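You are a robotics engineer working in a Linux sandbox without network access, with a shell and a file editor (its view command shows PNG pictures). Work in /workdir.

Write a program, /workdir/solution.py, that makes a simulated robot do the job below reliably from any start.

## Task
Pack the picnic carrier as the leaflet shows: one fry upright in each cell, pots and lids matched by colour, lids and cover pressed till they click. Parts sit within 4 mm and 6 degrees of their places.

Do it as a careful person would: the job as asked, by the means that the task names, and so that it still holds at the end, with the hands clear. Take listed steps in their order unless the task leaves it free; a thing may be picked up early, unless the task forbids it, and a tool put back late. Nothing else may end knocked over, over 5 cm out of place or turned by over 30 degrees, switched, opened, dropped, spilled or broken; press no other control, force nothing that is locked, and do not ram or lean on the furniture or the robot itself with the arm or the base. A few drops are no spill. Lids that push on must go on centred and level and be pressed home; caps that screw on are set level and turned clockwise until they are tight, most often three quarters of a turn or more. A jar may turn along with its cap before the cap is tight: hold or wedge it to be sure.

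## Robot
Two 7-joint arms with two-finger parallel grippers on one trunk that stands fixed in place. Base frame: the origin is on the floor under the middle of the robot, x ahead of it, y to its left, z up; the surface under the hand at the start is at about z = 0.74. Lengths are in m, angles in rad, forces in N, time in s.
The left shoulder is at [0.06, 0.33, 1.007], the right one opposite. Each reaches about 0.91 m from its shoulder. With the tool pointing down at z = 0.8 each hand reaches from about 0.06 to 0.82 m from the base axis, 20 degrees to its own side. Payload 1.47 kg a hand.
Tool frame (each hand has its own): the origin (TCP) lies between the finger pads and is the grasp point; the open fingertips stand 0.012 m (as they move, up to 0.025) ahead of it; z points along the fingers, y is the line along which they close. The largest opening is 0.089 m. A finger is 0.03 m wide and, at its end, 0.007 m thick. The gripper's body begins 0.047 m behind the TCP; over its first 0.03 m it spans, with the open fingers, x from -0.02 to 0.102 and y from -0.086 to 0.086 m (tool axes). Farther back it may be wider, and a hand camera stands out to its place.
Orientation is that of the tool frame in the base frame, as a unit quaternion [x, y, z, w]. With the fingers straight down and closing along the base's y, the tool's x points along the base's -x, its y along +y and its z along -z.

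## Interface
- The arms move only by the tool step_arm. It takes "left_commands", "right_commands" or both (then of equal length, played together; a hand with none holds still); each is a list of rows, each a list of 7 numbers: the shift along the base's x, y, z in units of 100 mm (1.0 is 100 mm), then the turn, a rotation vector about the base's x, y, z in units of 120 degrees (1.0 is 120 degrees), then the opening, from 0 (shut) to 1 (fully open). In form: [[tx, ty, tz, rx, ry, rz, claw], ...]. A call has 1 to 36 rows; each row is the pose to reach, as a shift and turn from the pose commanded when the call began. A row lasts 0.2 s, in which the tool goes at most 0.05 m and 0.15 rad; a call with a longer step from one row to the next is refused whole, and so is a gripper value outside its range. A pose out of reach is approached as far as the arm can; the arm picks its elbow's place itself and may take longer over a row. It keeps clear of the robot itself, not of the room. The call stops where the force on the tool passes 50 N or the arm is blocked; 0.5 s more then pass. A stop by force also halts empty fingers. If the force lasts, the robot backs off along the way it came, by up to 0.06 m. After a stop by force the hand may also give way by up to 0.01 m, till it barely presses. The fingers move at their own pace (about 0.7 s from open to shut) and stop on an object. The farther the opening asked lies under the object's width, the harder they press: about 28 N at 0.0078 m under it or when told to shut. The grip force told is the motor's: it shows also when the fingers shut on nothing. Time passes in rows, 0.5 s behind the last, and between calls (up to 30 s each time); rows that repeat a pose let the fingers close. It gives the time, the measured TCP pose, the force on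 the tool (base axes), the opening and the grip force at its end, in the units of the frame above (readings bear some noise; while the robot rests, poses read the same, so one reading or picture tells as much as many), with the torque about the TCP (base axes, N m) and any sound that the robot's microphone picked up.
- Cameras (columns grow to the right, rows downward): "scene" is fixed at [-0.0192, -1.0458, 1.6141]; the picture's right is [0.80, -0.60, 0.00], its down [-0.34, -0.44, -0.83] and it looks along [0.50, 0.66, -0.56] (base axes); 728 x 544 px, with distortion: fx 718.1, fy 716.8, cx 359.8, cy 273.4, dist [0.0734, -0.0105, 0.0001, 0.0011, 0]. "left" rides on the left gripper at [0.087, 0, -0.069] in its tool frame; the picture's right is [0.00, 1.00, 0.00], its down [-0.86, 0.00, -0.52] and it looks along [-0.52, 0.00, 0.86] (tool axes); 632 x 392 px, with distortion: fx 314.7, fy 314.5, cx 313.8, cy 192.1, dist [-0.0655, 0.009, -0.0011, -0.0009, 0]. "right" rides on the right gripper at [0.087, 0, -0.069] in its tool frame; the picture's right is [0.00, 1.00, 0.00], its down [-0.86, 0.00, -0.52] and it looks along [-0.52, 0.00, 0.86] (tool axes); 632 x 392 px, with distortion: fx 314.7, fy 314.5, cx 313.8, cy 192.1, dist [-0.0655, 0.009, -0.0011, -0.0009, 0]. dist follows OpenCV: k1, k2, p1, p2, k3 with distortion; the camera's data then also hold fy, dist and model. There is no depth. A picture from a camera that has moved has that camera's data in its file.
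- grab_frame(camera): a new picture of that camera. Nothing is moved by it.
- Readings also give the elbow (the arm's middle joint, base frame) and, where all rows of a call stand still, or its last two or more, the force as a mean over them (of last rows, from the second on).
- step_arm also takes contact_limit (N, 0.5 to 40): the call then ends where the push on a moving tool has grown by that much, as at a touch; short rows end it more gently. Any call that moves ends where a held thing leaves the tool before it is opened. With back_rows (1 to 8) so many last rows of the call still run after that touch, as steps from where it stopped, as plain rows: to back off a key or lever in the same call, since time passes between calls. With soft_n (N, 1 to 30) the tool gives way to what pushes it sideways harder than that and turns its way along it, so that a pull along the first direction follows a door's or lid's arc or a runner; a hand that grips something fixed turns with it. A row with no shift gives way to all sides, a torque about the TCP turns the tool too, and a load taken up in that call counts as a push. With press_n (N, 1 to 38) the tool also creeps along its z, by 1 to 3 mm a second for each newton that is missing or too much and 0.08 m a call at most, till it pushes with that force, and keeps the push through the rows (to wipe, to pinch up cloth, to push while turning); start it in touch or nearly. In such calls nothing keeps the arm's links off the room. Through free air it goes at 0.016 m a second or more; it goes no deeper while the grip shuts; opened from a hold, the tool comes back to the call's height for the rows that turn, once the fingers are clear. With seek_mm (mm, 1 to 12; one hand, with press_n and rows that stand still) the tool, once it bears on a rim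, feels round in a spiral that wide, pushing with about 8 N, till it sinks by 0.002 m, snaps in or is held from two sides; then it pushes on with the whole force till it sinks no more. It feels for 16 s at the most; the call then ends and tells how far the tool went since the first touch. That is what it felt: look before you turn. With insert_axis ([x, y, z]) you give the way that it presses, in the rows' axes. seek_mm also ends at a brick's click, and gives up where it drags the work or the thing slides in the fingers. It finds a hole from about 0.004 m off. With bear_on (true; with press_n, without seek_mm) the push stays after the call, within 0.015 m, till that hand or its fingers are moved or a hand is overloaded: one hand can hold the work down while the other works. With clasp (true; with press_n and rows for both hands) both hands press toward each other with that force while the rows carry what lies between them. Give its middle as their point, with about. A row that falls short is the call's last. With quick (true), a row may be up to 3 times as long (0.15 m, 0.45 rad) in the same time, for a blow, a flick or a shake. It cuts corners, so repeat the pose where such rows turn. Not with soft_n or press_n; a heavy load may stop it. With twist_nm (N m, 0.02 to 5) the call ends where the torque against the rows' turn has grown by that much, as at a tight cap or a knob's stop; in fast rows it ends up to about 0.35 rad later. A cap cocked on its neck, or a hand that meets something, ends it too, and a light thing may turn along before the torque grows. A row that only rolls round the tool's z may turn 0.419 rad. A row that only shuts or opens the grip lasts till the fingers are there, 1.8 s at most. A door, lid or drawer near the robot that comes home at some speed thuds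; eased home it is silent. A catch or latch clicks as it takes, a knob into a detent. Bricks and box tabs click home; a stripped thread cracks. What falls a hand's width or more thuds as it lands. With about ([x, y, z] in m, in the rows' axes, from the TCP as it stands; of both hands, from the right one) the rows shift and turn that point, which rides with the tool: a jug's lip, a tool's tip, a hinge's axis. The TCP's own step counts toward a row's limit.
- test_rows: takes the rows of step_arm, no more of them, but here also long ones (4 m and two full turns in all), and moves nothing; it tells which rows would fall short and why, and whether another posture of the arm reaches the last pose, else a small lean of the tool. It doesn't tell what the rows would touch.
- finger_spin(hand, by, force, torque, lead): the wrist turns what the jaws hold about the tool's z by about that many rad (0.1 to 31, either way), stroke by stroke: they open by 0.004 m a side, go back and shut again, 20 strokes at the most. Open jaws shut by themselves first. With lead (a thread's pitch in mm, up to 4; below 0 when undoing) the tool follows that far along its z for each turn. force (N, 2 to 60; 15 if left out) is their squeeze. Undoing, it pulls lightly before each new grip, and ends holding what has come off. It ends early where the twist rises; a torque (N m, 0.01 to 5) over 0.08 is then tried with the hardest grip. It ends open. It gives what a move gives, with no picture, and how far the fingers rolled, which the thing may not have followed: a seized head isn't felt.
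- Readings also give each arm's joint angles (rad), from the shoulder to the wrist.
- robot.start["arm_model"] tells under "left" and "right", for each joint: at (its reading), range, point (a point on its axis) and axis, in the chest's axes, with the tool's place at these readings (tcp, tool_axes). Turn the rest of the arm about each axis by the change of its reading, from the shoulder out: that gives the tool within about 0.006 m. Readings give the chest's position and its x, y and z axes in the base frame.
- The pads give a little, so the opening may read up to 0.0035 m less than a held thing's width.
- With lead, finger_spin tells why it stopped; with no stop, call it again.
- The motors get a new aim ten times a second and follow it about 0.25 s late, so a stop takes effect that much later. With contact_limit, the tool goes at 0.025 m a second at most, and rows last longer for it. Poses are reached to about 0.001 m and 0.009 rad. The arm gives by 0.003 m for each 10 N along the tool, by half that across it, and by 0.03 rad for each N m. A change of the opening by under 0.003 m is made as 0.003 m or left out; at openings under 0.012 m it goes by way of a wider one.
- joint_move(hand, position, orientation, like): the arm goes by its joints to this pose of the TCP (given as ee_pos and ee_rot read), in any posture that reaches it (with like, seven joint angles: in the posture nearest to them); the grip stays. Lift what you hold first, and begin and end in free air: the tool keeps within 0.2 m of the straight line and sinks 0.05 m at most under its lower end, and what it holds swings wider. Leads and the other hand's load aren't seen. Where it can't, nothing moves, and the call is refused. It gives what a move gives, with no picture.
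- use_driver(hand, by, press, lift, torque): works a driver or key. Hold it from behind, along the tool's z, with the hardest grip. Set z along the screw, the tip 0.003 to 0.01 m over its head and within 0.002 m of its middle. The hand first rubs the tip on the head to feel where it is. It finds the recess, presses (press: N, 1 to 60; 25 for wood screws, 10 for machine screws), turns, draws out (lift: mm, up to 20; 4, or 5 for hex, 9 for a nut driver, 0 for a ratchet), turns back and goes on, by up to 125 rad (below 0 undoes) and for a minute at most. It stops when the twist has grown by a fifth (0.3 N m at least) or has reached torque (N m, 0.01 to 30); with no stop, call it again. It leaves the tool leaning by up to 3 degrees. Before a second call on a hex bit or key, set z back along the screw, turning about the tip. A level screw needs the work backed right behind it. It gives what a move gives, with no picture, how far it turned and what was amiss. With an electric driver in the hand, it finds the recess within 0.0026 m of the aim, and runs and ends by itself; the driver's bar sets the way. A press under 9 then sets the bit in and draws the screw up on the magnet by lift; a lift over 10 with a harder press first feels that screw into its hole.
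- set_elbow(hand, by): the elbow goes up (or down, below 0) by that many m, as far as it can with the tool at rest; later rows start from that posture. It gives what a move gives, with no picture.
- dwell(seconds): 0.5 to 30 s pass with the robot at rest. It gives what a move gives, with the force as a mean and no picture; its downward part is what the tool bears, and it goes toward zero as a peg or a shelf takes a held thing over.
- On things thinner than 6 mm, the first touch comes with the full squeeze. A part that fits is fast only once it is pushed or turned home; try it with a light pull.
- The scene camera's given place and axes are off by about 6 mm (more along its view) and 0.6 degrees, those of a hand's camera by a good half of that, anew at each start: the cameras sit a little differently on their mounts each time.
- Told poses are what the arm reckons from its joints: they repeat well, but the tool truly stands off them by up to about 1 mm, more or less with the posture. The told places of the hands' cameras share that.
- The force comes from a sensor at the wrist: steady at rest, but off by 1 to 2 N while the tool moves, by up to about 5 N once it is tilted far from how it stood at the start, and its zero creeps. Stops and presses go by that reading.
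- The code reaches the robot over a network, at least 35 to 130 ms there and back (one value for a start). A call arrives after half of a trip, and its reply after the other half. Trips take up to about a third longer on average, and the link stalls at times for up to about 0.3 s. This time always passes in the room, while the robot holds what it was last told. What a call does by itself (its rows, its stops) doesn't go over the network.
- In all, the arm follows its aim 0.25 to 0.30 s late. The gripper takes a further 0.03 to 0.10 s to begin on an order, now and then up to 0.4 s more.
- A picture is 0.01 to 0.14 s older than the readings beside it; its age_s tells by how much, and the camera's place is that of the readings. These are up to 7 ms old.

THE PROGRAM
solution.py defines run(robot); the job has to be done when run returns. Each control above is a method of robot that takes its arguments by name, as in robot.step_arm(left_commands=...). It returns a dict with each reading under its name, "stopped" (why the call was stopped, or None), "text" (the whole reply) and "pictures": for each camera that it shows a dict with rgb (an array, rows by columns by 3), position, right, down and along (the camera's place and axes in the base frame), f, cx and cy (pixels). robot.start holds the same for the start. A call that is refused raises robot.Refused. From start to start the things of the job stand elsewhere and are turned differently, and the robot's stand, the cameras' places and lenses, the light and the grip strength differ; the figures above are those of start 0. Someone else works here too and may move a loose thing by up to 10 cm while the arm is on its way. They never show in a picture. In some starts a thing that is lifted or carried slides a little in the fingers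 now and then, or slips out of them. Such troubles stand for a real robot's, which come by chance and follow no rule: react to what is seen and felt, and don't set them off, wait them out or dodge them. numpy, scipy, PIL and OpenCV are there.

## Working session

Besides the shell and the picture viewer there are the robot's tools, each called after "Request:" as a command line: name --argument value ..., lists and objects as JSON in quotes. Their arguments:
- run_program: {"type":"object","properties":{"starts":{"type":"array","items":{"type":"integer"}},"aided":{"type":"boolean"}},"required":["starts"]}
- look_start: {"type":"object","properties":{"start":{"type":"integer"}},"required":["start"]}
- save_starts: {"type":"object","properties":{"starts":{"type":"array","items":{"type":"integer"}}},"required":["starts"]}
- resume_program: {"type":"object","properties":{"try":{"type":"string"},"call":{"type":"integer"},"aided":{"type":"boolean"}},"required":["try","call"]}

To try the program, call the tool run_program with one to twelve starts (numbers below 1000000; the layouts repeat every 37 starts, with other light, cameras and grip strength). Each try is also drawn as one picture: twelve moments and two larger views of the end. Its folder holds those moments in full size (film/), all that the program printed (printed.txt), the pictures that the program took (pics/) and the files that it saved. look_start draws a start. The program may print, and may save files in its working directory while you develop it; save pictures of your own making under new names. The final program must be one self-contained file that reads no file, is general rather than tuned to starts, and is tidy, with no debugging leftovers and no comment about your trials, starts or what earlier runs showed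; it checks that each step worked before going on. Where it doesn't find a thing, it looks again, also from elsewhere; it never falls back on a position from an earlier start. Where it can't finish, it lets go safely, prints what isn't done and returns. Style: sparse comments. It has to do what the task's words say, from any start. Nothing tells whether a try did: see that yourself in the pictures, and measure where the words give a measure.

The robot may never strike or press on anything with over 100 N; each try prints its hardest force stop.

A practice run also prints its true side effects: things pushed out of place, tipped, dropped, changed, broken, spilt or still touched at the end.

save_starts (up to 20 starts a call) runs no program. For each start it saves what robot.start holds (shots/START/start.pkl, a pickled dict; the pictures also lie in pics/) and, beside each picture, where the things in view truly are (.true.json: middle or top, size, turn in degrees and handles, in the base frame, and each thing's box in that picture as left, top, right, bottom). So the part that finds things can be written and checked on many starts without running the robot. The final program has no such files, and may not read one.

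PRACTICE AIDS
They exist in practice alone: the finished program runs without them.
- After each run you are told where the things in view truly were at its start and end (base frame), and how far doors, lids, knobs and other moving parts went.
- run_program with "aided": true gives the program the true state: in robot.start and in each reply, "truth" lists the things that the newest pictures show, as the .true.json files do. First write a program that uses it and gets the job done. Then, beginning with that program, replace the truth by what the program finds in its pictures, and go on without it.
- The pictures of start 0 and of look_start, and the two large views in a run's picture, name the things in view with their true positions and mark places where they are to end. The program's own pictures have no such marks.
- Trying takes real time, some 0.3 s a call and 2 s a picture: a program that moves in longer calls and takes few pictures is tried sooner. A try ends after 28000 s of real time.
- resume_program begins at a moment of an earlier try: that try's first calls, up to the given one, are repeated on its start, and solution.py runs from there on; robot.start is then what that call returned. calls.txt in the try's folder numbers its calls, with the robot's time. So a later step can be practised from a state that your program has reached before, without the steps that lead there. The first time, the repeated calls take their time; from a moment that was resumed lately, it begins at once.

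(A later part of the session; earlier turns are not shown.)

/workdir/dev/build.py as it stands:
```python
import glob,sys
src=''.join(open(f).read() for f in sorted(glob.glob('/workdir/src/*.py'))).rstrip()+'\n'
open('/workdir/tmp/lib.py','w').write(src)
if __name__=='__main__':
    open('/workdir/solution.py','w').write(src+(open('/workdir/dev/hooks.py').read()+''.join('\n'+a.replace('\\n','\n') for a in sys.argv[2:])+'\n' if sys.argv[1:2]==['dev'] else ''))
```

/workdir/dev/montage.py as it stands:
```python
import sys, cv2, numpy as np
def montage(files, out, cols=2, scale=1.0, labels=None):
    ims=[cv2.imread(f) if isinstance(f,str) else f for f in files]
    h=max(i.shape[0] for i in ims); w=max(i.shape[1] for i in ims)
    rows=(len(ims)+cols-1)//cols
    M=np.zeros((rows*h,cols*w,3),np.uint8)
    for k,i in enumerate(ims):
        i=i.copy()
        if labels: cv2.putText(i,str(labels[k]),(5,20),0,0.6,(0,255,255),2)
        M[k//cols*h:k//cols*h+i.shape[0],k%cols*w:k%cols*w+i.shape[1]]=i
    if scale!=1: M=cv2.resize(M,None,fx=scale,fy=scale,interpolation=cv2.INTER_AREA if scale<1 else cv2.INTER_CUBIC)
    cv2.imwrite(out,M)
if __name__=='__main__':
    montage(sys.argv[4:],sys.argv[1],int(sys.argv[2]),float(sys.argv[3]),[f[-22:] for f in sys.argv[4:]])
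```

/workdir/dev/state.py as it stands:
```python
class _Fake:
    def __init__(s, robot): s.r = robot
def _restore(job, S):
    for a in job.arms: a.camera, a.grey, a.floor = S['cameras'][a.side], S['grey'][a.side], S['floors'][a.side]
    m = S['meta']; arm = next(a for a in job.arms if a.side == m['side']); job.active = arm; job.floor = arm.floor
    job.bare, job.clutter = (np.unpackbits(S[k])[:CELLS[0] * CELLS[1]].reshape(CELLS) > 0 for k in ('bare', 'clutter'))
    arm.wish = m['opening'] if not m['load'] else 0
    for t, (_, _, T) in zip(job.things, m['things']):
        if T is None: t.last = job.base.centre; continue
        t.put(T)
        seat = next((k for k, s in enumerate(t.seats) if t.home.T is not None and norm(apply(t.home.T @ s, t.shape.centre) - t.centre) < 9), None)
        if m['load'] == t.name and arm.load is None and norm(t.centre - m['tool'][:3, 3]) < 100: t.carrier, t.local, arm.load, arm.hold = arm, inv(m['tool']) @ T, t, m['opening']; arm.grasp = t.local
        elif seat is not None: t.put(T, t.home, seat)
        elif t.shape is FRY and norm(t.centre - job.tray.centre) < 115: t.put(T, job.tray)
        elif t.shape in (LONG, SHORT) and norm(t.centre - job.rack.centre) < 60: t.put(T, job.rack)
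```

```bash
cd /workdir && cat src/30*.py src/40*.py
```

```text
# ---------------------------------------------------------------- arms

def tool(x, y, z, yaw, lean=0.0):
    """A tool pose with the camera toward yaw, leaning so that the camera rises."""
    return pose(x, y, z, yaw, -lean) @ pose(roll=180)


class Arm:
    POSTURE = np.array([-0.2, -0.7, 0, 2.4, 0, 1.5, -0.2])
    BENT_BACK = np.array([-0.25, -0.3, 0, 2.4, 0, -0.4, 0])

    def __init__(self, robot, side):
        self.robot, self.side, self.sign = robot, side, 1 if side == "left" else -1
        self.model, self.chest = robot.start["arm_model"][side], np.array(robot.start["chest position"]) * 1000
        self.shoulder, self.rest = self.chest + (60, 330 * self.sign, 0), tool(330, 400 * self.sign, 1060, 0)
        self.grey, self.floor, self.shunned = None, TABLE, []
        self.wish, self.hold, self.clicks = SPAN, 0.0, 0
        self.load = self.grasp = self.origin = None
        self.read(robot.start)
        self.aim = self.T
        self.camera = inv(self.T) @ camera_pose(robot.start["pictures"][side])

    def read(self, reply):
        def get(key):
            return np.array(reply[f"{self.side}_{key}"], float)

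        self.T = pose(*get("ee_pos") * 1000)
        self.T[:3, :3] = Rotation.from_quat(get("ee_rot")).as_matrix()
        self.width, self.joints = float(get("opening")) * 1000, get("joint angles")
        self.stopped, self.force = reply.get("stopped") or "", get("wrist_force")
        self.clicks += any(line.startswith("heard") and ("snap" in line or "click" in line)
                           for line in reply.get("text", "").splitlines())
        if self.load and self.width < 0.45 * self.hold:
            thing, self.load = self.load, None
            thing.lose()
            self.aim = self.T
            raise Trouble(f"the {thing.name} left the fingers")

    def look(self, haze=0.0):
        self.read(self.robot.dwell(seconds=0.5))
        return View(self.robot.grab_frame(camera=self.side)["pictures"][self.side], self, haze)

    def azimuth(self, points):
        return np.arctan2(points[..., 1] - self.shoulder[1], points[..., 0] - self.shoulder[0])

    def slack(self, tools):
        """How much farther the arm could stretch at these tool poses."""
        z = tools[..., :3, 2]
        flange = tools[..., :3, 3] - 246.7 * z - self.shoulder
        along = (flange * z).sum(-1)
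        return 648.8 - np.hypot(along, norm(flange - along[..., None] * z, axis=-1) - 76)

    def bearing(self, tools):
        """The camera's bearing from straight outward; the wrist cannot roll through 180 degrees."""
        x, z = tools[..., :3, 0], tools[..., :3, 2]
        level = x[..., :2] + z[..., :2] * (x[..., 2] / (1 - z[..., 2]))[..., None]
        turn = np.arctan2(level[..., 1], level[..., 0]) - self.azimuth(tools[..., :3, 3])
        return (turn + np.pi) % (2 * np.pi) - np.pi

    def strain(self, tools):
        """How awkward tool poses are; infinite where they are out of reach."""
        slack = np.minimum(self.slack(tools), self.slack(pose(z=45) @ tools) + 4)
        bearing, lean = np.degrees(abs(self.bearing(tools))), np.degrees(np.arccos(np.clip(-tools[:, 2, 2], -1, 1)))
        cost = (lean / 30) ** 2 + (np.maximum(bearing - 100, 0) / 35) ** 2
        cost += (np.maximum(30 - slack, 0) / 15) ** 2 + (np.maximum(slack - 340, 0) / 50) ** 2
        failures = sum((norm(tools[:, :3, 3] - T[:3, 3], axis=1) < 70)
                       & (norm(tools[:, :3, :3] - T[:3, :3], axis=(1, 2)) < 0.6) for T in self.shunned)
        fine = (slack > 5) & (slack < 430) & (bearing < 150) & (abs(tools[:, 2, 1]) < 0.55) & (failures < 3)
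        return np.where(fine, cost + 4 * failures, np.inf)

    def within_reach(self, T, slack=6):
        inward = -np.array([np.cos(self.azimuth(T[:3, 3])), np.sin(self.azimuth(T[:3, 3]))])
        for _ in range(4):
            T = shifted(T, *inward * max(slack - self.slack(T), 0))
        return T

    def coordinates(self, T):
        """Place, swing of the tool from straight down, and unwound yaw."""
        axis, bearing = np.cross((0, 0, -1), T[:3, 2]), self.bearing(T)
        if T is self.T and abs(bearing) > 2.7:
            bearing += 2 * np.pi * round((self.sign * self.joints[6] - bearing) / (2 * np.pi))
        swing = axis[:2] / max(norm(axis), 1e-9) * np.arctan2(norm(axis), -T[2, 2])
        return np.r_[T[:3, 3], swing, bearing + self.azimuth(T[:3, 3])]

    @staticmethod
    def posed(c):
        T = tool(*c[:3], np.degrees(c[5]))
        T[:3, :3] = rot([c[3], c[4], 0]) @ T[:3, :3]
        return T

    def steps(self, poses, step, turn=0.13):
        """The way through the poses in steps no longer than given."""
        way = [self.coordinates(self.T)]
        for goal in map(self.coordinates, poses):
            change = goal - way[-1]
            count = int(max(norm(change[:3]) / step, (norm(change[3:5]) + abs(change[5])) / turn)) + 1
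            way += list(np.linspace(way[-1], goal, count + 1)[1:])
        return [self.posed(c) for c in way[1:]]

    def commands(self, poses):
        rows = [[*(T - self.aim)[:3, 3] / 100, *rotvec(T @ inv(self.aim)) / np.radians(120), self.wish / SPAN]
                for T in poses]
        return {f"{self.side}_commands": np.array(rows).tolist()}

    def can(self, *poses):
        """Whether the arm could go through the poses."""
        ways = (self.steps(poses, 40 * k, 0.13 * k) for k in range(1, 30))
        way = next(way for way in ways if len(way) <= 36)
        try:
            return "short" not in self.robot.test_rows(**self.commands(way))["text"]
        except self.robot.Refused:
            return False

    def play(self, poses, **options):
        try:
            self.read(self.robot.step_arm(**self.commands(poses), **options))
        except self.robot.Refused as refusal:
            self.aim = self.T
            raise Trouble(f"move refused: {refusal}") from None
        # Rows count from the commanded pose, which stands off the measured one while the tool pushes.
        push = -self.force @ (poses[-1] - self.T)[:3, 3] / max(gap(poses[-1], self.T, 0), 1)
        self.aim = poses[-1] if push > 4 and not self.stopped else self.T

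    def go(self, *poses, step=45.0, touch=None):
        """Move through the poses. With touch (N), stop at a push that strong and return True."""
        way, limit = self.steps(poses, step), {"contact_limit": touch} if touch else {}
        way += way[-1:] * 2
        while way:
            count = len(way) if len(way) <= 24 else 22
            self.play(way[:count], **limit)
            if "left the tool" in self.stopped:
                way = self.steps(way[np.argmin([gap(T, self.T, 140) for T in way]):], step)
            elif touch and (self.stopped or self.aim is not self.T):
                return True
            elif self.stopped or gap(self.T, way[count - 1], 60) > 9:
                self.shunned.append(way[-1])
                raise Trouble(f"the {self.side} arm did not get there. {self.stopped}")
            else:
                way = way[count:]
        return False

    def grip(self, opening):
        self.wish = min(opening, SPAN)
        self.play([self.aim] * 2)

    @property
    def twisted(self):
        return max(abs(self.joints[2]), abs(self.joints[4])) > 0.7

    def forward(self, joints):
        """The tool's pose at these joint angles."""
        model = {key: np.array(value, float) for key, value in self.model.items()}
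        T = pose(*1000 * model["tcp"])
        T[:3, :3] = model["tool_axes"].T
        for turn, axis, point in zip(*(a[::-1] for a in (joints - model["at"], model["axis"], model["point"]))):
            T = twisted(T, np.r_[0, 0, 0, turn * axis], 1000 * point)
        return shifted(T, *self.chest)

    def unwind(self):
        """Bring the joints back to their usual posture; a wrist that is bent back flips only in the arm's plane."""
        posture = self.POSTURE if self.joints[5] > 0 else self.BENT_BACK
        for share in 1, 1 / 3, 1 / 2, 1:
            if abs(self.joints - posture).max() > 0.5:
                joints = self.joints + share * (posture - self.joints)
                T = self.forward(joints)
                place = {"position": (T[:3, 3] / 1000).tolist(),
                         "orientation": Rotation.from_matrix(T[:3, :3]).as_quat().tolist()}
                with suppress(self.robot.Refused):
                    self.read(self.robot.joint_move(hand=self.side, like=joints.tolist(), **place))
                    self.aim = self.T
        if posture is self.BENT_BACK:
            self.go(self.rest)

    def aiming(self, point, bearing, lean, distance, aside=0):
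        """A tool pose whose camera has a point ahead of it."""
        T = tool(0, 0, 0, np.degrees(self.azimuth(np.array(point))) + bearing, lean)
        return self.within_reach(shifted(T, *(point - apply(T @ self.camera, [aside, 0, distance]))), 25)


# ---------------------------------------------------------------- planning

CORNER, CELLS = np.array([100, -850]), (1100, 1700)


def cells_of(points):
    return tuple(np.clip(points[..., k] - CORNER[k] + 0.5, 0, CELLS[k] - 1).astype(np.int32) for k in (0, 1))


def widen(image, margin):
    for k in range(margin):
        image = cv2.dilate(image, cv2.getStructuringElement(cv2.MORPH_RECT if k % 2 else cv2.MORPH_CROSS, (3, 3)))
    return image


class Relief:
    """Heights of what stands on the table, on a 1 mm grid and widened by several margins."""

    def __init__(self, things, ground):
        height = np.zeros(CELLS, np.float32)
        for chunk in sorted((c for shape, T in things for c in shape.chunks(T)), key=lambda c: c[:, 2].max()):
            hull = cv2.convexHull(np.round((chunk[:, 1::-1] - CORNER[::-1]) * 8).astype(np.int32))
            cv2.fillConvexPoly(height, hull, chunk[:, 2].max(), shift=3)
        self.maps = {0: np.maximum(height, ground)}
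        for last, margin in ((0, 2), (2, 5), (5, 12)):
            self.maps[margin] = widen(self.maps[last], margin - last)

    def rise(self, tools, cloud, margin):
        """How far each tool pose would have to rise for a cloud on the tool to clear everything."""
        points = (tools[..., :3, :3] @ cloud.T).swapaxes(-1, -2) + tools[..., None, :3, 3]
        return (self.maps[margin][cells_of(points)] - points[..., 2]).max(-1)


@cache
def hand(opening, spacing=1):
    """Point clouds of the fingers and of the rest of the hand."""
    parts = gripper(opening)
    return (np.vstack([skin(p, spacing * (6 if k % 3 == 2 else 3)) for k, p in enumerate(parts[:6])]),
            np.vstack([skin(p, spacing * 9) for p in parts[6:]]))


Grips = namedtuple("Grips", "width tools costs")
Spot = namedtuple("Spot", "pose cost seat drop", defaults=(0.0, None, 0.0))
Stop = namedtuple("Stop", "cost tool opening spot")
Plan = namedtuple("Plan", "cost arm width pick place")


def pinches(shape, width, half, z0, z1, at=np.eye(4), cost=0.0, least=4.0, pitches=range(0, 360, 15)):
    """Grips, in a shape's frame, that close along y on the patch |x| < half, z0 < z < z1 of the frame at."""
    patch = lattice(np.linspace(-half, half, int(half) + 1), [0], np.linspace(z0, z1, int(z1 - z0) + 1))
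    weight, depth = apply(inv(at), shape.centre), tip_depth(width)
    tools, costs = [], []
    for pitch in pitches:
        R = pose(pitch=pitch)
        x, _, z = (patch @ R[:3, :3]).T
        wx, _, wz = weight @ R[:3, :3]
        tips = z.min() + np.array([4, 5.5, 7, 8.3, 10, 12, 15, 18, 22, 27])
        for tip, side in product(tips, wx + np.arange(-48, 49, 3)):
            inset = np.minimum(tip - z, 15 - abs(x - side))
            if inset.max() > least - 0.01:
                touched = inset > 0
                lever = np.hypot(x[touched].mean() - wx, 0.3 * (z[touched].mean() - wz))
                tools.append(at @ R @ pose(side, 0, tip - depth))
                costs.append(cost + 14 / inset.max() + 4 / np.sqrt(touched.sum() + 1) + (lever / 22) ** 2
                             + (tip - z.min()) / 60 + abs(x[touched].mean() - side) / 20)
    return Grips(width, np.array(tools), np.array(costs))


def nips(width, offsets, at):
    """Grips with the very tips on two edges of a plate that lies in the xy plane of the frame at."""
    ways = list(product((0, 180), range(-60, 61, 15), [*offsets, *-np.array(offsets)]))
    tools = [at @ pose(yaw=side) @ pose(x, 0, -1.3, pitch=lean) @ pose(15 * np.sign(lean), 0, -tip_depth(width))
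             for side, lean, x in ways]
    return Grips(width, np.array(tools), np.array([9 + (x / 25) ** 2 for _, _, x in ways]))


@cache
def grips_of(shape):
    across, along, flat = pose(yaw=90), pose(0, 31, 31, roll=90), pose(z=25, roll=90)
    if shape in POTS.values():
        return [pinches(shape, 43.5, 0, 25, 41)]
    if shape in LIDS.values():
        return [pinches(shape, 50.4, 0, 1, 11)]
    if shape is LONG:
        return [pinches(shape, 2.8, 47.5, 0, 50), nips(50, (2, 8, 25, 32, 39), flat)]
    if shape is SHORT:
        return [pinches(shape, 2.8, 31, 0, 50), nips(50, (8, 15, 23), flat), nips(62, (3, 10, 17), flat @ across)]
    if shape is SHAKER:
        return [pinches(shape, 34, 0, 2, 65)]
    if shape is FRY:
        endwise = pinches(shape, 19.3, 7.5, 0, 76, cost=0.5, least=6.5, pitches=(-15, 0, 15, 165, 180, 195))
        return [pinches(shape, 19.3, 7.5, 5, 71, least=6.5), endwise]
    if shape is ICE:
        return [pinches(shape, 20.2, 24, 3, 59), pinches(shape, 54, 7, 3, 59, across, 1),
                pinches(shape, 62, 24, 24, 38, along, 1)]
    if shape is COVER:
        return [pinches(shape, 15.5, 36, 84, 103), pinches(shape, 77, 5, 84, 103, across, 2)]
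    walls = [pinches(shape, 5, 47, 5, 50, pose(y=s * 31.8)) for s in (-1, 1)]
    walls += [pinches(shape, 5, 30, 5, 50, pose(x=s * 48.3) @ across, 1) for s in (-1, 1)]
    return [*walls, pinches(shape, 69, 48, 3, 49)]


def pokes():
    """Poses of the shut fingers whose lowest edge is 3 mm over the origin."""
    leans = [(yaw, lean) for yaw in range(0, 360, 15) for lean in (0, 12, 24, 36)]
    tools = [tool(0, 0, 3, yaw, lean) @ pose(15 * (lean > 0), 0, -tip_depth(0)) for yaw, lean in leans]
    return Grips(0.0, np.array(tools), np.array([lean / 12 for _, lean in leans]))


POKES = pokes()


def variants(shape, spots):
    """The spots in all the turns that look alike."""
    return [spot._replace(pose=spot.pose @ twin) for spot in spots for twin in shape.twins]


def carried(T, spots):
    return [spot._replace(pose=T @ spot.pose) for spot in spots]


class Stops:
    """The tool poses at which grips meet a thing at one of several spots; they keep clear of its shape, if given."""

    def __init__(self, arm, shape, grips, spots, relief, gaps):
        self.shape, self.width, self.spots, self.relief, self.gaps = shape, grips.width, spots, relief, gaps
        poses = np.array([spot.pose for spot in spots]).reshape(-1, 4, 4)
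        self.grip, self.spot = np.nonzero(grips.tools[:, :3, 2] @ poses[:, 2, :3].T < -0.48)
        self.tools = poses[self.spot] @ grips.tools[self.grip]
        self.costs = arm.strain(self.tools) + np.array([spot.cost for spot in spots])[self.spot]
        self.costs += 0.15 * abs(arm.bearing(self.tools) - arm.bearing(arm.T))
        for cloud, margin in zip(hand(round(self.width), 99), (0, 5)):
            fine = np.isfinite(self.costs)
            self.costs[fine] += np.where(relief.rise(self.tools[fine], cloud, margin) > -1.5 - margin, np.inf, 0)
        self.bounds = np.full(len(grips.tools), np.inf)
        np.minimum.at(self.bounds, self.grip, self.costs)

    def crowding(self, T, at, opening):
        fingers, body = hand(round(opening))
        fingers = np.vstack([fingers, hand(round(self.width), 2)[0]])
        if self.relief.rise(T, fingers, 0) > -1.5 or self.relief.rise(T, body, 5) > -5:
            return np.inf
        whole = np.vstack([*hand(round(opening), 2), hand(round(self.width) + 3, 2)[0] + (0, 0, 1.5)])
        above = T[:3, 3] + 1e6 * (at[:3, 2] if at[2, 2] > 0.9 else UP)
        if self.shape and self.shape.hides(at, apply(T, whole), above, clear=True).any():
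            return np.inf
        return np.dot([self.relief.rise(T, fingers, 2) > -1.5, self.relief.rise(T, fingers, 5) > -1.5,
                       self.relief.rise(T, body, 12) > -12], [2, 0.6, 1.2])

    def best(self, grip):
        best = Stop(np.inf, None, None, None)
        for i in sorted(np.nonzero((self.grip == grip) & np.isfinite(self.costs))[0], key=self.costs.__getitem__):
            for k, spare in enumerate(self.gaps):
                if self.costs[i] + k < best.cost:
                    opening, spot = float(np.clip(self.width + spare, 13 * (spare > 0), SPAN)), self.spots[self.spot[i]]
                    cost = self.costs[i] + k + self.crowding(self.tools[i], spot.pose, opening)
                    best = Stop(cost, self.tools[i], opening, spot) if cost < best.cost else best
        return best


WIDE, NARROW = (15, 9, 5), (9, 5)


def best_plan(arms, shape, starts, goals, relief):
    """The best way to take a shape at one of the starts to one of the goals; arms maps each arm to a cost."""
    trials, best = [], Plan(np.inf, None, None, None, None)
    goals = variants(shape, goals)
    for arm, grips in product(arms, grips_of(shape)):
        pick = Stops(arm, shape, grips, starts, relief, WIDE)
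        usable = np.nonzero(np.isfinite(pick.bounds))[0]
        place = Stops(arm, shape, Grips(grips.width, grips.tools[usable], None), goals, relief, NARROW)
        trials += [(cost + pick.bounds[g] + place.bounds[k], cost, arm, pick, g, place, k)
                   for k, (g, cost) in enumerate(zip(usable, grips.costs[usable] + arms[arm]))]
    for bound, cost, arm, pick, g, place, k in sorted(trials, key=lambda t: t[0])[:1200]:
        if bound >= best.cost:
            break
        last = place.best(k)
        first = pick.best(g) if cost + pick.bounds[g] + last.cost < best.cost else None
        if first and cost + first.cost + last.cost < best.cost:
            best = Plan(cost + first.cost + last.cost, arm, pick.width, first, last)
    return best


def slides(points, taken, longest):
    """Level shifts that bring none of the points onto more of what is taken than they are on now."""
    shifts = [length * side for length in range(20, longest, 10) for side in SIDES]
    return [s for s in shifts if all(taken[cells_of(points + s * k)].sum() <= taken[cells_of(points)].sum()
                                     for k in np.linspace(0, 1, 15))]


def route(arm, goal, relief, cloud, cruise):
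    """Poses on an arch over everything between the tool and its goal, with the cloud no lower than cruise midway."""
    start, end = arm.coordinates(arm.T), arm.coordinates(goal)
    length = norm(end[:2] - start[:2])
    share = np.linspace(0, 1, int(max(length / 20, (abs(end[5] - start[5]) + norm(end[3:5] - start[3:5])) / 0.12)) + 2)
    tools = np.array([arm.posed(start + (end - start) * s) for s in share])
    for _ in range(3):
        low = np.array([apply(T, cloud)[:, 2].min() for T in tools])
        midway = np.where(np.minimum(share, 1 - share) * length > 70, cruise - low, 0)
        need = tools[:, 2, 3] + np.maximum.reduce([relief.rise(tools, cloud, 12) + 12, midway, 0 * low])
        tools[:, 2, 3] = arch(need)
        tools = np.array([arm.within_reach(T, 4) for T in tools])
    return [*tools, goal]


def arch(heights):
    """The lowest concave curve over the heights."""
    out, index = heights.copy(), np.arange(len(heights))
    for i, j in combinations(index, 2):
        out[i:j] = np.maximum(out[i:j], np.interp(index[i:j], (i, j), heights[[i, j]]))
    return out
```

```bash
cd /workdir && cat dev/hooks.py && cat dev/res.py && cat tmp/cov.py && ls; ls runs 2>/dev/null | tail -20
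```

```text
# ================================================================ DEV HOOKS
import time as _time, pickle as _pickle, traceback as _tb, sys as _sys
np.set_printoptions(suppress=True)
_LOG = open('log.txt', 'w'); _META = []; _N = [0]; _T0 = _time.time(); _TRUTH = [None]; _JOB = [None]; _TROUBLES = []
VERBOSE = True; MAX_TROUBLE = 7; STOP_AFTER = None
class _Abort(BaseException): pass
def _log(*a): _LOG.write('[%d %.0fs] ' % (_N[0], _time.time() - _T0) + ' '.join(map(str, a)) + '\n'); _LOG.flush()
_print = print
def print(t):
    _log('TROUBLE' if isinstance(t, Trouble) else 'SAY', t); _print(_N[0], str(t)[:70])
    if isinstance(t, Trouble):
        _TROUBLES.append(t)
        if len(_TROUBLES) >= MAX_TROUBLE: raise _Abort()
def _show(T): return 'None' if T is None else '(%.1f %.1f %.1f yaw %.1f tilt %.1f)' % (*T[:3, 3], np.degrees(np.arctan2(T[1, 0], T[0, 0])), min(angle(T[:3, 2], np.array([0, 0, 1.])), 999))
def _name(shape):
    shape = shape.members[0][0]
    return next((k for k, v in globals().items() if v is shape), None) or shape.colour + ('pot' if shape in POTS.values() else 'lid')
def _lean(arm, T): return 'lean %.0f bear %.0f slack %.0f' % (np.copysign(angle(T[:3, 2], np.array([0, 0, -1.])), T[2, 0]), np.degrees(arm.bearing(T)), arm.slack(T))
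class _Robot:
    def __init__(s, r): s.r = r; s.start = r.start; s.Refused = r.Refused
    def __getattr__(s, k):
        def f(**kw):
            _N[0] += 1
            try: out = getattr(s.r, k)(**kw)
            except s.Refused as e: _log('  REFUSED', k, str(e)[:200]); raise
            if out.get('truth'): _TRUTH[0] = out['truth']
            if k == 'test_rows' and 'short' in out['text']: _log('  test:', out['text'][:200])
            if k in ('step_arm', 'joint_move'):
                d = kw.get('hand') or ('left' if 'left_commands' in kw else 'right')
                _log('    step' if k == 'step_arm' else '  joint_move', d[0], len(kw.get(d + '_commands', '')), (np.array(out[d + '_ee_pos']) * 1000).round(1), 'F', out[d + '_wrist_force'], 'w', out[d + '_opening'], 'q', np.round(out[d + '_joint angles'], 1), (out['stopped'] or '')[:90], *[l[:150] for l in out['text'].split('\n') if l.startswith('heard') or 'short' in l])
            return out
        return f
_look = Arm.look
def look(s, haze=0.0):
    v = _look(s, haze)
    v.n = _N[0]
    _META.append(dict(n=v.n, haze=haze, load=s.load and s.load.name, side=s.side, tool=v.tool, opening=v.opening, truth=_TRUTH[0], q=s.joints, things=[(t.name, _name(t.shape), t.T) for t in _JOB[0].things]))
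    return v
Arm.look = look
_FITS = []
def _err(shape, U):
    c = min((np.array(t['centre']) * 1000 - apply(U, shape.centre) for t in _TRUTH[0] or [] if 'centre' in t), key=norm, default=None)
    return -c if c is not None and norm(c) < 15 else None
def _keep(who, shape, T, U, q, views, others, spread):
    _FITS.append(dict(who=who, n=_N[0], shape=_name(shape), members=[(_name(s), t) for s, t in shape.members[1:]], T=T, U=U, q=q, views=[v.n for v in views], others=[(_name(s), t) for s, t in others], spread=spread, err=_err(shape, U), err0=_err(shape, T)))
_fit = fit
def fit(shape, T, views, others, spread):
    U, q = _fit(shape, T, views, others, spread)
    who = _sys._getframe(1).f_code.co_qualname
    if 'stands' in who: _log('    placing end q %.2f' % q) if q > 0.55 else None
    who = 'grip' if 'check_grip' in who else 'refit' if who == 'Scene.refit' else None
    if who:
        R = views[-1].tool[:3, :3].T if who == 'grip' else np.eye(3); e = _err(shape, U)
        _log('   ', who, _name(shape), 'q %.2f' % q, 'd', (R @ (apply(U, shape.centre) - apply(T, shape.centre))).round(1), 'r', (R @ np.degrees(rotvec(U @ inv(T)))).round(1), '' if e is None else 'err ' + str((R @ e).round(1)))
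        _keep(who, shape, T, U, q, views, others, spread)
    return U, q
_search = search
def search(shape, views, others, guesses, *a):
    T, q = _search(shape, views, others, guesses, *a)
    _log('   search', _name(shape), len(views), len(guesses), 'q %.2f' % q, _show(T))
    if T is not None: _keep('search', shape, T, T, q, best_views(shape, T, views), others, None)
    return T, q
def _wrap(cls, name, before=None, after=None):
    f = getattr(cls, name, None)
    if f is None: return
    def g(s, *a, **k):
        if before: _log(before(s, *a, **k))
        t = _time.time()
        out = f(s, *a, **k)
        if after: _log(after(s, out, *a, **k), '%.1fs' % (_time.time() - t))
        return out
    setattr(cls, name, g)
def _plan(p): return '%s cost %.1f w %.0f pick[%.1f %s open %.0f] place[%.1f %s open %.0f seat %s drop %s]' % (p.arm.side, p.cost, p.width, p.pick.cost, _lean(p.arm, p.pick.tool), p.pick.opening, p.place.cost, _lean(p.arm, p.place.tool), p.place.opening, p.place.spot.seat, p.place.spot.drop) + (' PARK ' + _show(p.place.spot.pose) if p.place.spot.seat is None else '')
def _packed(s, o, t):
    if STOP_AFTER and STOP_AFTER in t.name: raise _Abort()
    return 'PACKED %s %s' % (t.name, o)
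_wrap(Job, 'pack', lambda s, t: 'PACK ' + t.name + ' ' + _show(t.T), _packed)
_wrap(Job, 'choose', None, lambda s, o, t: '  plan ' + _plan(o))
_wrap(Job, 'take', None, lambda s, o, *a: '  took w %.1f q %s' % (o.arm.width, o.arm.joints.round(1)))
_wrap(Job, 'placing', None, lambda s, o, a, *r: '   placing ' + ('NONE' if o.tool is None else '%.1f %s seat %s drop %s' % (o.cost, _lean(a, o.tool), o.spot.seat, o.spot.drop)))
_wrap(Job, 'descend', None, lambda s, o, a, *r: '   descend short %.1f' % o)
_wrap(Job, 'insert', None, lambda s, o, *r: '  insert %s' % o)
_wrap(Job, 'press', None, lambda s, o, t, f: '  press %d proud %.1f clicks %s' % (f, o, [a.clicks for a in s.arms]))
def _true(s, t):
    if not _TRUTH[0] or t.T is None or t.seat is None: return ''
    def near(x, key): return min((u for u in _TRUTH[0] if 'centre' in u and key in u['name']), key=lambda u: norm(np.array(u['centre']) * 1000 - x.centre), default=None)
    a, h = near(t, t.name.split()[-1] if t.shape is not FRY else 'zucch'), near(t.home, t.home.name.split()[-1])
    if a is None or h is None: return ''
    d = (np.array(a['centre']) - h['centre']) * 1000; c = t.home.T[:3, :3] @ (apply(t.seats[t.seat], t.shape.centre) - t.home.shape.centre)
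    return 'TRUE off %s yaw %.0f tilt %s' % ((d - c).round(1), (a['yaw'] - h['yaw'] + 45) % 90 - 45 if t.shape.spin else 0, a.get('tilt'))
_wrap(Job, 'inspect', None, lambda s, o, t: '  inspect %s %.2f local %s %s' % (t.name, o, _show(t.local), _true(s, t)))
_wrap(Job, 'straighten', None, lambda s, o, t: 'STRAIGHT %s astray %s' % (o, o and t.astray()))
_wrap(Job, 'recover', lambda s, t: 'RECOVER ' + t.name, lambda s, o, t: 'RECOVERED ' + _show(t.T))
_wrap(Job, 'draw_near', None, lambda s, o: 'DRAWN base ' + _show(s.base.T))
_wrap(Job, 'survey', None, lambda s, o: 'SURVEY floors %s base %s missing %s' % (np.round([a.floor for a in s.arms], 1), _show(s.base.T), [t.name for t in s.things if t.T is None]))
_init = Job.__init__
def init(s, robot): _init(s, robot); _JOB[0] = s
Job.__init__ = init
_run = run
def run(robot):
    try: _run(_Robot(robot))
    except _Abort: _log('ABORT')
    except Exception: _log(_tb.format_exc()); _print(_tb.format_exc()[-500:])
    j = _JOB[0]
    cv2.imwrite('chart.png', (j.bare * 100 + j.clutter * 255 + (j.relief().maps[0] > j.floor + 1) * ~j.clutter * 80).astype(np.uint8)[::-2, ::-2])
    _pickle.dump(dict(meta=_META, fits=_FITS, cameras={a.side: a.camera for a in j.arms}, floors={a.side: a.floor for a in j.arms}, grey={a.side: a.grey for a in j.arms}, bare=np.packbits(j.bare), clutter=np.packbits(j.clutter)), open('dev.pkl', 'wb'))
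    _log('END')
# ---- drop injection (practice only): INJECT = {name part: probability}
INJECT = {}; _RNG = np.random.default_rng(int(abs(_time.time() * 1000)) % 100000); _DONE = {}; ROWS = (6, 30); ONCE = 1
_lift = Job.lift
def lift(s, thing):
    spot = _lift(s, thing); a = thing.carrier; a._left = None
    p = next((v for k, v in INJECT.items() if k in thing.name), 0)
    if _DONE.get(id(thing), 0) < 1:
        _DONE[id(thing)] = 1
        if _RNG.random() < p: a._left = int(_RNG.integers(*ROWS)) - 5
    return spot
Job.lift = lift
_play = Arm.play
def play(s, poses, **o):
    left = getattr(s, '_left', None)
    if s.load and left is not None:
        if o: left = 0; poses = [s.aim] * 3
        if left < len(poses):
            s._left = None; poses = (list(poses) + poses[-1:] * 3)[:left + 3]; c = s.commands(poses)
            for r in list(c.values())[0][left:]: r[6] = min(1.0, (s.width + 9) / SPAN)
            _log('INJECT', s.load.name, 'row', left); r = s.robot.step_arm(**c); thing, s.load = s.load, None; s.read(r); s.load = thing; s.aim = s.T
            return _play(s, [s.aim] * 2)
        s._left -= len(poses)
    return _play(s, poses, **o)
Arm.play = play
def GO_ON(limit=5):
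    global MAX_TROUBLE
    MAX_TROUBLE = 999; pack = Job.pack; pr = globals()['print']
    class Skip(Exception): pass
    def p(s, t):
        n0 = len(_TROUBLES)
        def pr2(x):
            pr(x)
            if len(_TROUBLES) - n0 > limit: raise Skip()
        if t.home.T is None or t.home is not s.base and t.home.seat is None or getattr(t, '_failed', 0): return True
        globals()['print'] = pr2
        try: ok = pack(s, t)
        except Skip: ok = False
        except Exception: _log(_tb.format_exc()); ok = False
        globals()['print'] = pr
        if not ok:
            _log('FAILED', t.name); t._failed = 1; s.retreat()
            for a in s.arms:
                if a.load: a.load.lose(); a.load = None; a.grip(SPAN)
        return True
    Job.pack = p; st = Job.straighten
    Job.straighten = lambda s, f: f.seat is None or st(s, f) or True
    dn = Job.draw_near; Job.draw_near = lambda s: s.holder.seat is not None and dn(s)
_wrap(Job, 'drag', lambda s, t: 'DRAG ' + t.name + ' ' + _show(t.T))
def UNTIL(word):
    pack = Job.pack
    def p(s, t):
        if word in t.name: raise _Abort()
        return pack(s, t)
    Job.pack = p
import sys,pickle,zlib,base64,glob,subprocess
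D=pickle.load(open('/workdir/runs/'+sys.argv[1]+'/dev.pkl','rb'))
m=min(D['meta'],key=lambda m:abs(m['n']-int(sys.argv[2])))
S=dict({k:D[k] for k in ('cameras','grey','floors','bare','clutter')},meta=dict(m,truth=None),model=pickle.load(open('/workdir/shots/0/start.pkl','rb'))['arm_model'])
code=open('/workdir/dev/state.py').read()+'''
import zlib as _z, base64 as _b
_S = _pickle.loads(_z.decompress(_b.b64decode(%r)))
_N[0] = %d
_ainit = Arm.__init__
def _a(s, robot, side):
    robot.start.setdefault('pictures', {}); robot.start['pictures'] = {**robot.start['pictures'], side: dict(right=[1, 0, 0], down=[0, 1, 0], along=[0, 0, 1], position=[0, 0, 0])}
    robot.start.setdefault('arm_model', _S['model']); _ainit(s, robot, side)
Arm.__init__ = _a
def _survey(s):
    _restore(s, _S); s._skip = [t for t in s.parts if t.seat is not None]; AFTER(s)
def AFTER(s): pass
Job.survey = _survey
_pack = Job.pack
def _p(s, t):
    if t in s._skip: s._skip.remove(t); return True
    return _pack(s, t)
Job.pack = _p
'''%(base64.b64encode(zlib.compress(pickle.dumps(S))),m['n']-1)
subprocess.run(['python','/workdir/dev/build.py','dev'])
open('/workdir/solution.py','a').write(code+''.join('\n'+(open(a).read() if a.endswith('.py') else a.replace('\\n','\n')) for a in sys.argv[3:])+'\n')
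print('resume at call',m['n']-1,m['side'],m['load'])
_lift2 = Job.lift; _SEQ = list(SEQ)
def lift(s, thing):
    spot = _lift2(s, thing); thing.carrier._left = _SEQ.pop(0) if _SEQ else None
    return spot
Job.lift = lift
dev
log.txt
pics
runs
shots
solution.py
src
start0
tmp
023_start35
024_start21
025_start21
026_start21
027_start21
028_start1
029_start1
030_start148
030_start149
030_start151
030_start152
030_start153
030_start155
030_start160
030_start166
030_start169
030_start176
030_start181
030_start184
031_start153
```

```bash
cd /workdir && cat dev/lg.sh; dev/lg.sh 031_start153 500 720 | cut -c1-190 | head -70
```

```text
#!/bin/bash
# lg.sh RUN from to [all]: compact log between call numbers
f=/workdir/runs/$1/log.txt
awk -v a=${2:-0} -v b=${3:-99999} '{n=substr($1,2)+0; if ($1 ~ /^\[/) cur=n; if (cur>=a && cur<=b) print}' $f | { if [ -z "$4" ]; then grep -v "    step\|joint_move\| placing [0-9]"; else cat; fi; } | sed -E 's/^\[([0-9]+) [0-9]+s\]/\1/; s/ [0-9.]+s$//; s/-0\. /0 /g; s/([0-9])\. /\1 /g; s/\.\]/]/g; s/ +/ /g; s/\[ /[/g; s/ \]/]/g; s/ r \[-?0(\.[012])? -?0(\.[012])? -?0(\.[012])?\]//' | cut -c1-${W:-170}
511 DRAWN base (528.8 17.9 739.7 yaw 18.7 tilt 0.0)
511 STRAIGHT True astray False
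511 STRAIGHT True astray False
511 STRAIGHT True astray False
511 STRAIGHT True astray False
511 STRAIGHT True astray False
511 STRAIGHT True astray False
511 PACK cover (683.5 -360.4 740.0 yaw 95.1 tilt 0.0)
511 plan right cost 2.1 w 16 pick[0.0 lean -0 bear 98 slack 93 open 30] place[0.3 lean 0 bear -18 slack 129 open 24 seat 0 drop 2]
514 refit COVER q 0.59 d [-0.3 -0.2 0] 
514 refit COVER q 0.59 d [0 0.1 0] 
514 plan right cost 2.1 w 16 pick[0.0 lean -0 bear 98 slack 93 open 30] place[0.3 lean 0 bear -18 slack 129 open 24 seat 0 drop 2]
517 descend short 0.5
518 took w 15.9 q [0.1 0.6 -0.2 1.5 0.2 1 -1.8]
519 INJECT cover row 17
521 TROUBLE the cover left the fingers
522 RECOVER cover
532 refit BASE q 0.75 d [0.5 0.3 -0.1] err [0.3 -0.8 0.3]
532 search COVER 3 8 q 0.03 (671.2 100.9 829.5 yaw -123.5 tilt 90.0)
532 search COVER 3 32 q 0.10 (648.4 -43.4 826.3 yaw 125.9 tilt 74.2)
532 search COVER 3 32 q 0.15 (594.2 113.8 846.2 yaw -122.9 tilt 87.8)
532 search COVER 3 32 q 0.17 (704.5 76.9 883.7 yaw 48.7 tilt 99.8)
532 search COVER 3 32 q 0.21 (546.5 5.5 857.2 yaw 18.5 tilt 85.6)
532 search COVER 3 32 q 0.15 (546.1 1.3 879.0 yaw 16.0 tilt 93.3)
561 refit BASE q 0.76 d [-0.2 0.3 -0.1] err [0.1 -0.5 0.3]
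561 refit RACK q 0.86 d [0.2 0.4 0] 
561 search COVER 8 8 q 0.24 (662.5 -257.5 810.6 yaw 22.6 tilt 90.0)
561 search COVER 8 32 q 0.16 (522.1 24.7 819.6 yaw 36.6 tilt 92.5)
561 search COVER 8 32 q 0.15 (526.5 35.8 808.7 yaw -161.5 tilt 45.9)
561 search COVER 8 32 q 0.13 (532.0 38.2 827.9 yaw -160.9 tilt 48.3)
561 search COVER 8 32 q 0.12 (515.0 33.2 839.3 yaw -161.1 tilt 49.0)
561 search COVER 8 32 q 0.09 (513.5 5.9 891.7 yaw -162.5 tilt 96.7)
570 search COVER 3 8 q 0.13 (694.2 -103.4 810.5 yaw -73.5 tilt 90.0)
570 search COVER 3 32 q 0.21 (637.8 -58.6 834.7 yaw -19.9 tilt 102.0)
570 search COVER 3 32 q 0.44 (654.2 -26.9 826.9 yaw 7.2 tilt 82.4)
570 search COVER 3 32 q 0.41 (653.8 -47.8 838.5 yaw 1.2 tilt 85.0)
570 search COVER 3 32 q 0.31 (655.1 -65.9 849.5 yaw 9.1 tilt 82.6)
570 search COVER 3 32 q 0.20 (699.5 -136.2 850.2 yaw -115.2 tilt 26.0)
570 RECOVERED (528.4 18.7 757.7 yaw 19.0 tilt 0.6)
574 descend short -0.4
575 press 24 proud -27.4 clicks [0, 0]
578 descend short 1.8
579 press 34 proud -35.2 clicks [0, 0]
579 TROUBLE the cover does not sit right
580 RECOVER cover
590 refit BASE q 0.76 d [0.1 0.1 -0.1] err [0.1 -0.5 0.3]
590 refit RACK q 0.80 d [0.1 -0.2 0] 
590 search COVER 3 8 q 0.05 (642.9 166.1 829.5 yaw -108.9 tilt 90.0)
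590 search COVER 3 32 q 0.16 (539.0 -2.5 798.8 yaw 19.3 tilt 47.6)
590 search COVER 3 32 q 0.14 (533.9 9.6 851.0 yaw 103.8 tilt 87.7)
590 search COVER 3 32 q 0.12 (534.3 11.1 865.9 yaw 66.6 tilt 87.8)
590 search COVER 3 32 q 0.10 (550.4 123.3 882.3 yaw 173.9 tilt 93.8)
590 search COVER 3 32 q 0.14 (538.6 17.0 875.8 yaw 18.8 tilt 83.7)
620 refit BASE q 0.75 d [0 0.2 0] err [0.1 -0.2 0.4]
620 refit RACK q 0.87 d [0 0.7 0] 
620 search COVER 8 8 q 0.19 (661.9 -257.1 810.6 yaw 23.1 tilt 90.0)
620 search COVER 8 32 q 0.07 (458.7 135.9 819.0 yaw 14.5 tilt 37.1)
620 search COVER 8 32 q 0.18 (515.5 24.8 829.9 yaw 15.5 tilt 90.2)
620 search COVER 8 32 q 0.13 (511.7 30.1 820.5 yaw -162.2 tilt 45.8)
620 search COVER 8 32 q 0.13 (493.1 143.5 828.6 yaw 17.8 tilt 28.4)
620 search COVER 8 32 q 0.11 (520.8 152.8 865.2 yaw 18.1 tilt 26.3)
629 search COVER 3 8 q 0.17 (657.4 -259.7 810.6 yaw 23.7 tilt 90.0)
629 search COVER 3 32 q 0.42 (598.1 -18.0 809.3 yaw 19.1 tilt 83.3)
629 search COVER 3 32 q 0.45 (641.7 -25.1 820.8 yaw 8.2 tilt 83.5)
629 search COVER 3 32 q 0.36 (646.8 -46.9 835.1 yaw 7.1 tilt 82.9)
629 search COVER 3 32 q 0.28 (665.1 -47.1 824.5 yaw -117.0 tilt 31.1)
629 search COVER 3 32 q 0.13 (676.9 -111.3 860.3 yaw -103.9 tilt 34.7)
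629 RECOVERED (598.1 -18.0 809.3 yaw 19.1 tilt 83.3)
629 plan right cost 9.1 w 77 pick[3.2 lean -53 bear -92 slack 84 open 89] place[1.1 lean 30 bear -109 slack 80 open 86 seat 0 drop 2]
643 refit BASE q 0.76 d [0.4 -1 -0.1] err [0.5 -1.2 0.3]
```

```bash
cd /workdir && cat dev/sub.py && cat dev/cases.py && cat dev/state.py && sed -n 1,60p dev/rl.py
```

```text
def sub(p,*pairs):
    p=p if '/' in p else __import__('glob').glob('/workdir/src/'+p+'*')[0]
    s=open(p).read()
    for a,b in zip(pairs[::2],pairs[1::2]):
        assert s.count(a)==1,(p,a,s.count(a))
        s=s.replace(a,b)
    open(p,'w').write(s)
"""first searches after a drop: cases(prefixes, word) yields (label, job, thing, views, true centre)"""
import sys,time,re; sys.path.insert(0,'/workdir/dev')
from rl import *
KEY={'fry':'zucchini fry','white pot':'mayonnaise pot','purple pot':'horseradish pot','yellow pot':'mustard pot','white lid':'white pot lid','purple lid':'purple pot lid','yellow lid':'yellow pot lid','shaker':'shaker','holder':'holder','cover':'cover'}
def cases(pres,word='',only=None,after=('left the fingers',)):
    for f in sorted(g for p in pres for g in glob.glob('/workdir/runs/%s*/log.txt'%p)):
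        R=None; last=''
        for l in open(f):
            if 'TROUBLE' in l: last=l
            m=re.search(r'^\[(\d+) \d+s\] RECOVER (.*)',l)
            if m and word in m[2] and any(a in last for a in after):
                last=''; R=R or Run(os.path.dirname(f)); ns=[n for n in sorted(R.meta) if n>int(m[1])][:3]; name=m[2].strip()
                if len(ns)<3: continue
                label='%s:%d'%(os.path.basename(R.folder),ns[-1])
                if only and not any(o in label for o in only): continue
                j=R.job(ns[-1]); t=next(t for t in j.things if t.name==name and t.T is None); views=[R.view(n) for n in ns]
                C=views[1].T; t.last=C[:3,3]+C[:3,2]*(j.floor+20-C[2,3])/C[2,2]
                known=[o.centre for o in j.things if o.name==name and o.T is not None]
                tr=[u for n in ns for u in R.meta[n]['truth'] or [] if 'centre' in u and KEY.get(name,name) in u['name'] and all(norm(np.array(u['centre'])*1000-k)>9 for k in known)]
                yield label,j,t,views,(tr[-1] if tr else None)
if __name__=='__main__':
    ims=[]
    for label,j,t,views,tr in cases(sys.argv[1].split(','),sys.argv[2],sys.argv[3:]):
        t0=time.time(); j.update(views,t.last); q=j.relocate(t,views,around(t.last,190))
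        print(label,t.name,'q %.2f'%q,show(t.T) if q else '','seat %s'%t.seat if t.seat is not None else 'rack' if t.carrier is j.rack else '','| err %.1f tilt %s'%(norm(t.centre-np.array(tr['centre'])*1000) if q else -1,tr.get('tilt')) if tr else '','%.0fs'%(time.time()-t0),flush=True)
        if q: ims.append(np.hstack([draw(v,[(t.shape,t.T)],j.others(t),crop=True,size=140,text=label[9:]) for v in views]))
    if ims:
        ims+=[ims[0]*0]*(-len(ims)%3); cv2.imwrite('/workdir/tmp/o.png',np.vstack([np.hstack(ims[i:i+3]) for i in range(0,len(ims),3)]))
class _Fake:
    def __init__(s, robot): s.r = robot
def _restore(job, S):
    for a in job.arms: a.camera, a.grey, a.floor = S['cameras'][a.side], S['grey'][a.side], S['floors'][a.side]
    m = S['meta']; arm = next(a for a in job.arms if a.side == m['side']); job.active = arm; job.floor = arm.floor
    job.bare, job.clutter = (np.unpackbits(S[k])[:CELLS[0] * CELLS[1]].reshape(CELLS) > 0 for k in ('bare', 'clutter'))
    arm.wish = m['opening'] if not m['load'] else 0
    for t, (_, _, T) in zip(job.things, m['things']):
        if T is None: t.last = job.base.centre; continue
        t.put(T)
        seat = next((k for k, s in enumerate(t.seats) if t.home.T is not None and norm(apply(t.home.T @ s, t.shape.centre) - t.centre) < 9), None)
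        if m['load'] == t.name and arm.load is None and norm(t.centre - m['tool'][:3, 3]) < 100: t.carrier, t.local, arm.load, arm.hold = arm, inv(m['tool']) @ T, t, m['opening']; arm.grasp = t.local
        elif seat is not None: t.put(T, t.home, seat)
        elif t.shape is FRY and norm(t.centre - job.tray.centre) < 115: t.put(T, job.tray)
        elif t.shape in (LONG, SHORT) and norm(t.centre - job.rack.centre) < 60: t.put(T, job.rack)
"""offline loader of a dev run: R=Run(folder); R.view(n); R.fits"""
import sys,glob,json,pickle,os; sys.path[:0]=['/workdir/dev','/workdir/tmp']
import build
from lib import *
import lib
from montage import montage
np.set_printoptions(suppress=True,precision=1,linewidth=200)
def shape_of(name):
    return getattr(lib,name) if hasattr(lib,name) else POTS[name[:-3]] if name.endswith('pot') else LIDS[name[:-3]]
class A: pass
class Run:
    def __init__(s,folder):
        s.folder=folder if os.path.exists(folder) else '/workdir/runs/'+folder
        s.D=pickle.load(open(s.folder+'/dev.pkl','rb')); s.fits=s.D['fits']
        files=sorted((f for f in glob.glob(s.folder+'/pics/*.png') if not os.path.basename(f).startswith('000_') and 'scene' not in f),key=lambda f:int(os.path.basename(f).split('_')[0]))
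        s.meta={m['n']:dict(m,file=f) for m,f in zip(s.D['meta'],files[-len(s.D['meta']):])}; s.cache={}
    def view(s,n):
        if n not in s.cache:
            m=s.meta[n]; p=json.load(open(m['file'][:-3]+'json')); p['rgb']=cv2.imread(m['file'])[...,::-1].copy()
            a=A(); a.grey=s.D['grey'][m['side']]; a.width=m['opening']; a.T=m['tool']; a.camera=s.D['cameras'][m['side']]; a.side=m['side']; a.load=m.get('load',True if s.meta[n].get('force') else None)
            v=View(p,a,m.get("haze",0.0)); v.n=n; s.cache[n]=v
        return s.cache[n]
    def job(s,n):
        m=s.meta[min(s.meta,key=lambda k:abs(k-n))]; r=A(); r.start=pickle.load(open('/workdir/shots/0/start.pkl','rb')); j=Job(r)
        for a in j.arms: a.T=a.rest
        g=dict(vars(lib)); exec(open('/workdir/dev/state.py').read(),g); g['_restore'](j,dict(s.D,meta=m))
        j.active.T=m['tool']; j.active.width=m['opening']; j.active.joints=m['q']; return j
    def things(s,n): return [(shape_of(sh),T) for _,sh,T in s.meta[n]['things'] if T is not None]
def show(T): return '(%.1f %.1f %.1f yaw %.1f tilt %.1f)'%(*T[:3,3],np.degrees(np.arctan2(T[1,0],T[0,0])),angle(T[:3,2],np.array([0,0,1.])))
def draw(v,things=(),others=(),crop=False,size=632,gain=1.2,text=''):
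    uv=np.vstack([np.zeros((0,2))]+[v.project(v.edges(s,T,[o for o in others if o[1] is not T])[0]) for s,T in things])
    if crop:
        al=np.vstack([v.project(apply(T,s.corners)) for s,T in things]); c=(al.max(0)+al.min(0))/2; h=np.ptp(al,axis=0).max()/2*1.15+6; k=size/(2*h); o=c-h; W=H=size
    else: k=size/632; o=np.zeros(2); W,H=size,int(392*k)
    im=cv2.warpAffine(v.rgb[...,::-1].copy(),np.array([[k,0,-o[0]*k],[0,k,-o[1]*k]]),(W,H),flags=cv2.INTER_CUBIC); im=np.clip(im*gain,0,255).astype(np.uint8)
    for p in (uv-o)*k: cv2.circle(im,tuple((p*16).astype(int).tolist()),14,(255,0,255),-1,cv2.LINE_AA,4)
    cv2.putText(im,text or str(v.n),(4,14),0,0.5,(0,0,255),1,cv2.LINE_AA)
    return im
if __name__=='__main__':
    # rl.py RUN cols size n[:fit] ...   n:f draws the fits made on that picture, n:a all things
    R=Run(sys.argv[1]); ims=[]
    for a in sys.argv[4:]:
        n,*k=a.split(':'); n=min(R.meta,key=lambda m:abs(m-int(n))); v=R.view(n)
        if k==['a']: th=R.things(n); ims.append(draw(v,th,th,size=int(sys.argv[3])))
        elif k:
            F=[f for f in R.fits if n in f['views'] and (k[0]=='f' or k[0] in f['shape'] or k[0] in f['who'])]
            F=list({f['shape']:f for f in F}.values())
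            im=draw(v,size=int(sys.argv[3]))
            for f in F:
                uv=v.project(v.edges(shape_of(f['shape']),f['U'],[(shape_of(s),T) for s,T in f['others']])[0])*int(sys.argv[3])/632
                for p in uv: cv2.circle(im,tuple((p*16).astype(int).tolist()),14,(255,0,255),-1,cv2.LINE_AA,4)
            ims.append(im)
        else: ims.append(draw(v,size=int(sys.argv[3])))
    c=int(sys.argv[2]); ims+=[ims[0]*0]*(-len(ims)%c)
    cv2.imwrite('/workdir/tmp/o.png',np.vstack([np.hstack(ims[i:i+c]) for i in range(0,len(ims),c)]))
```

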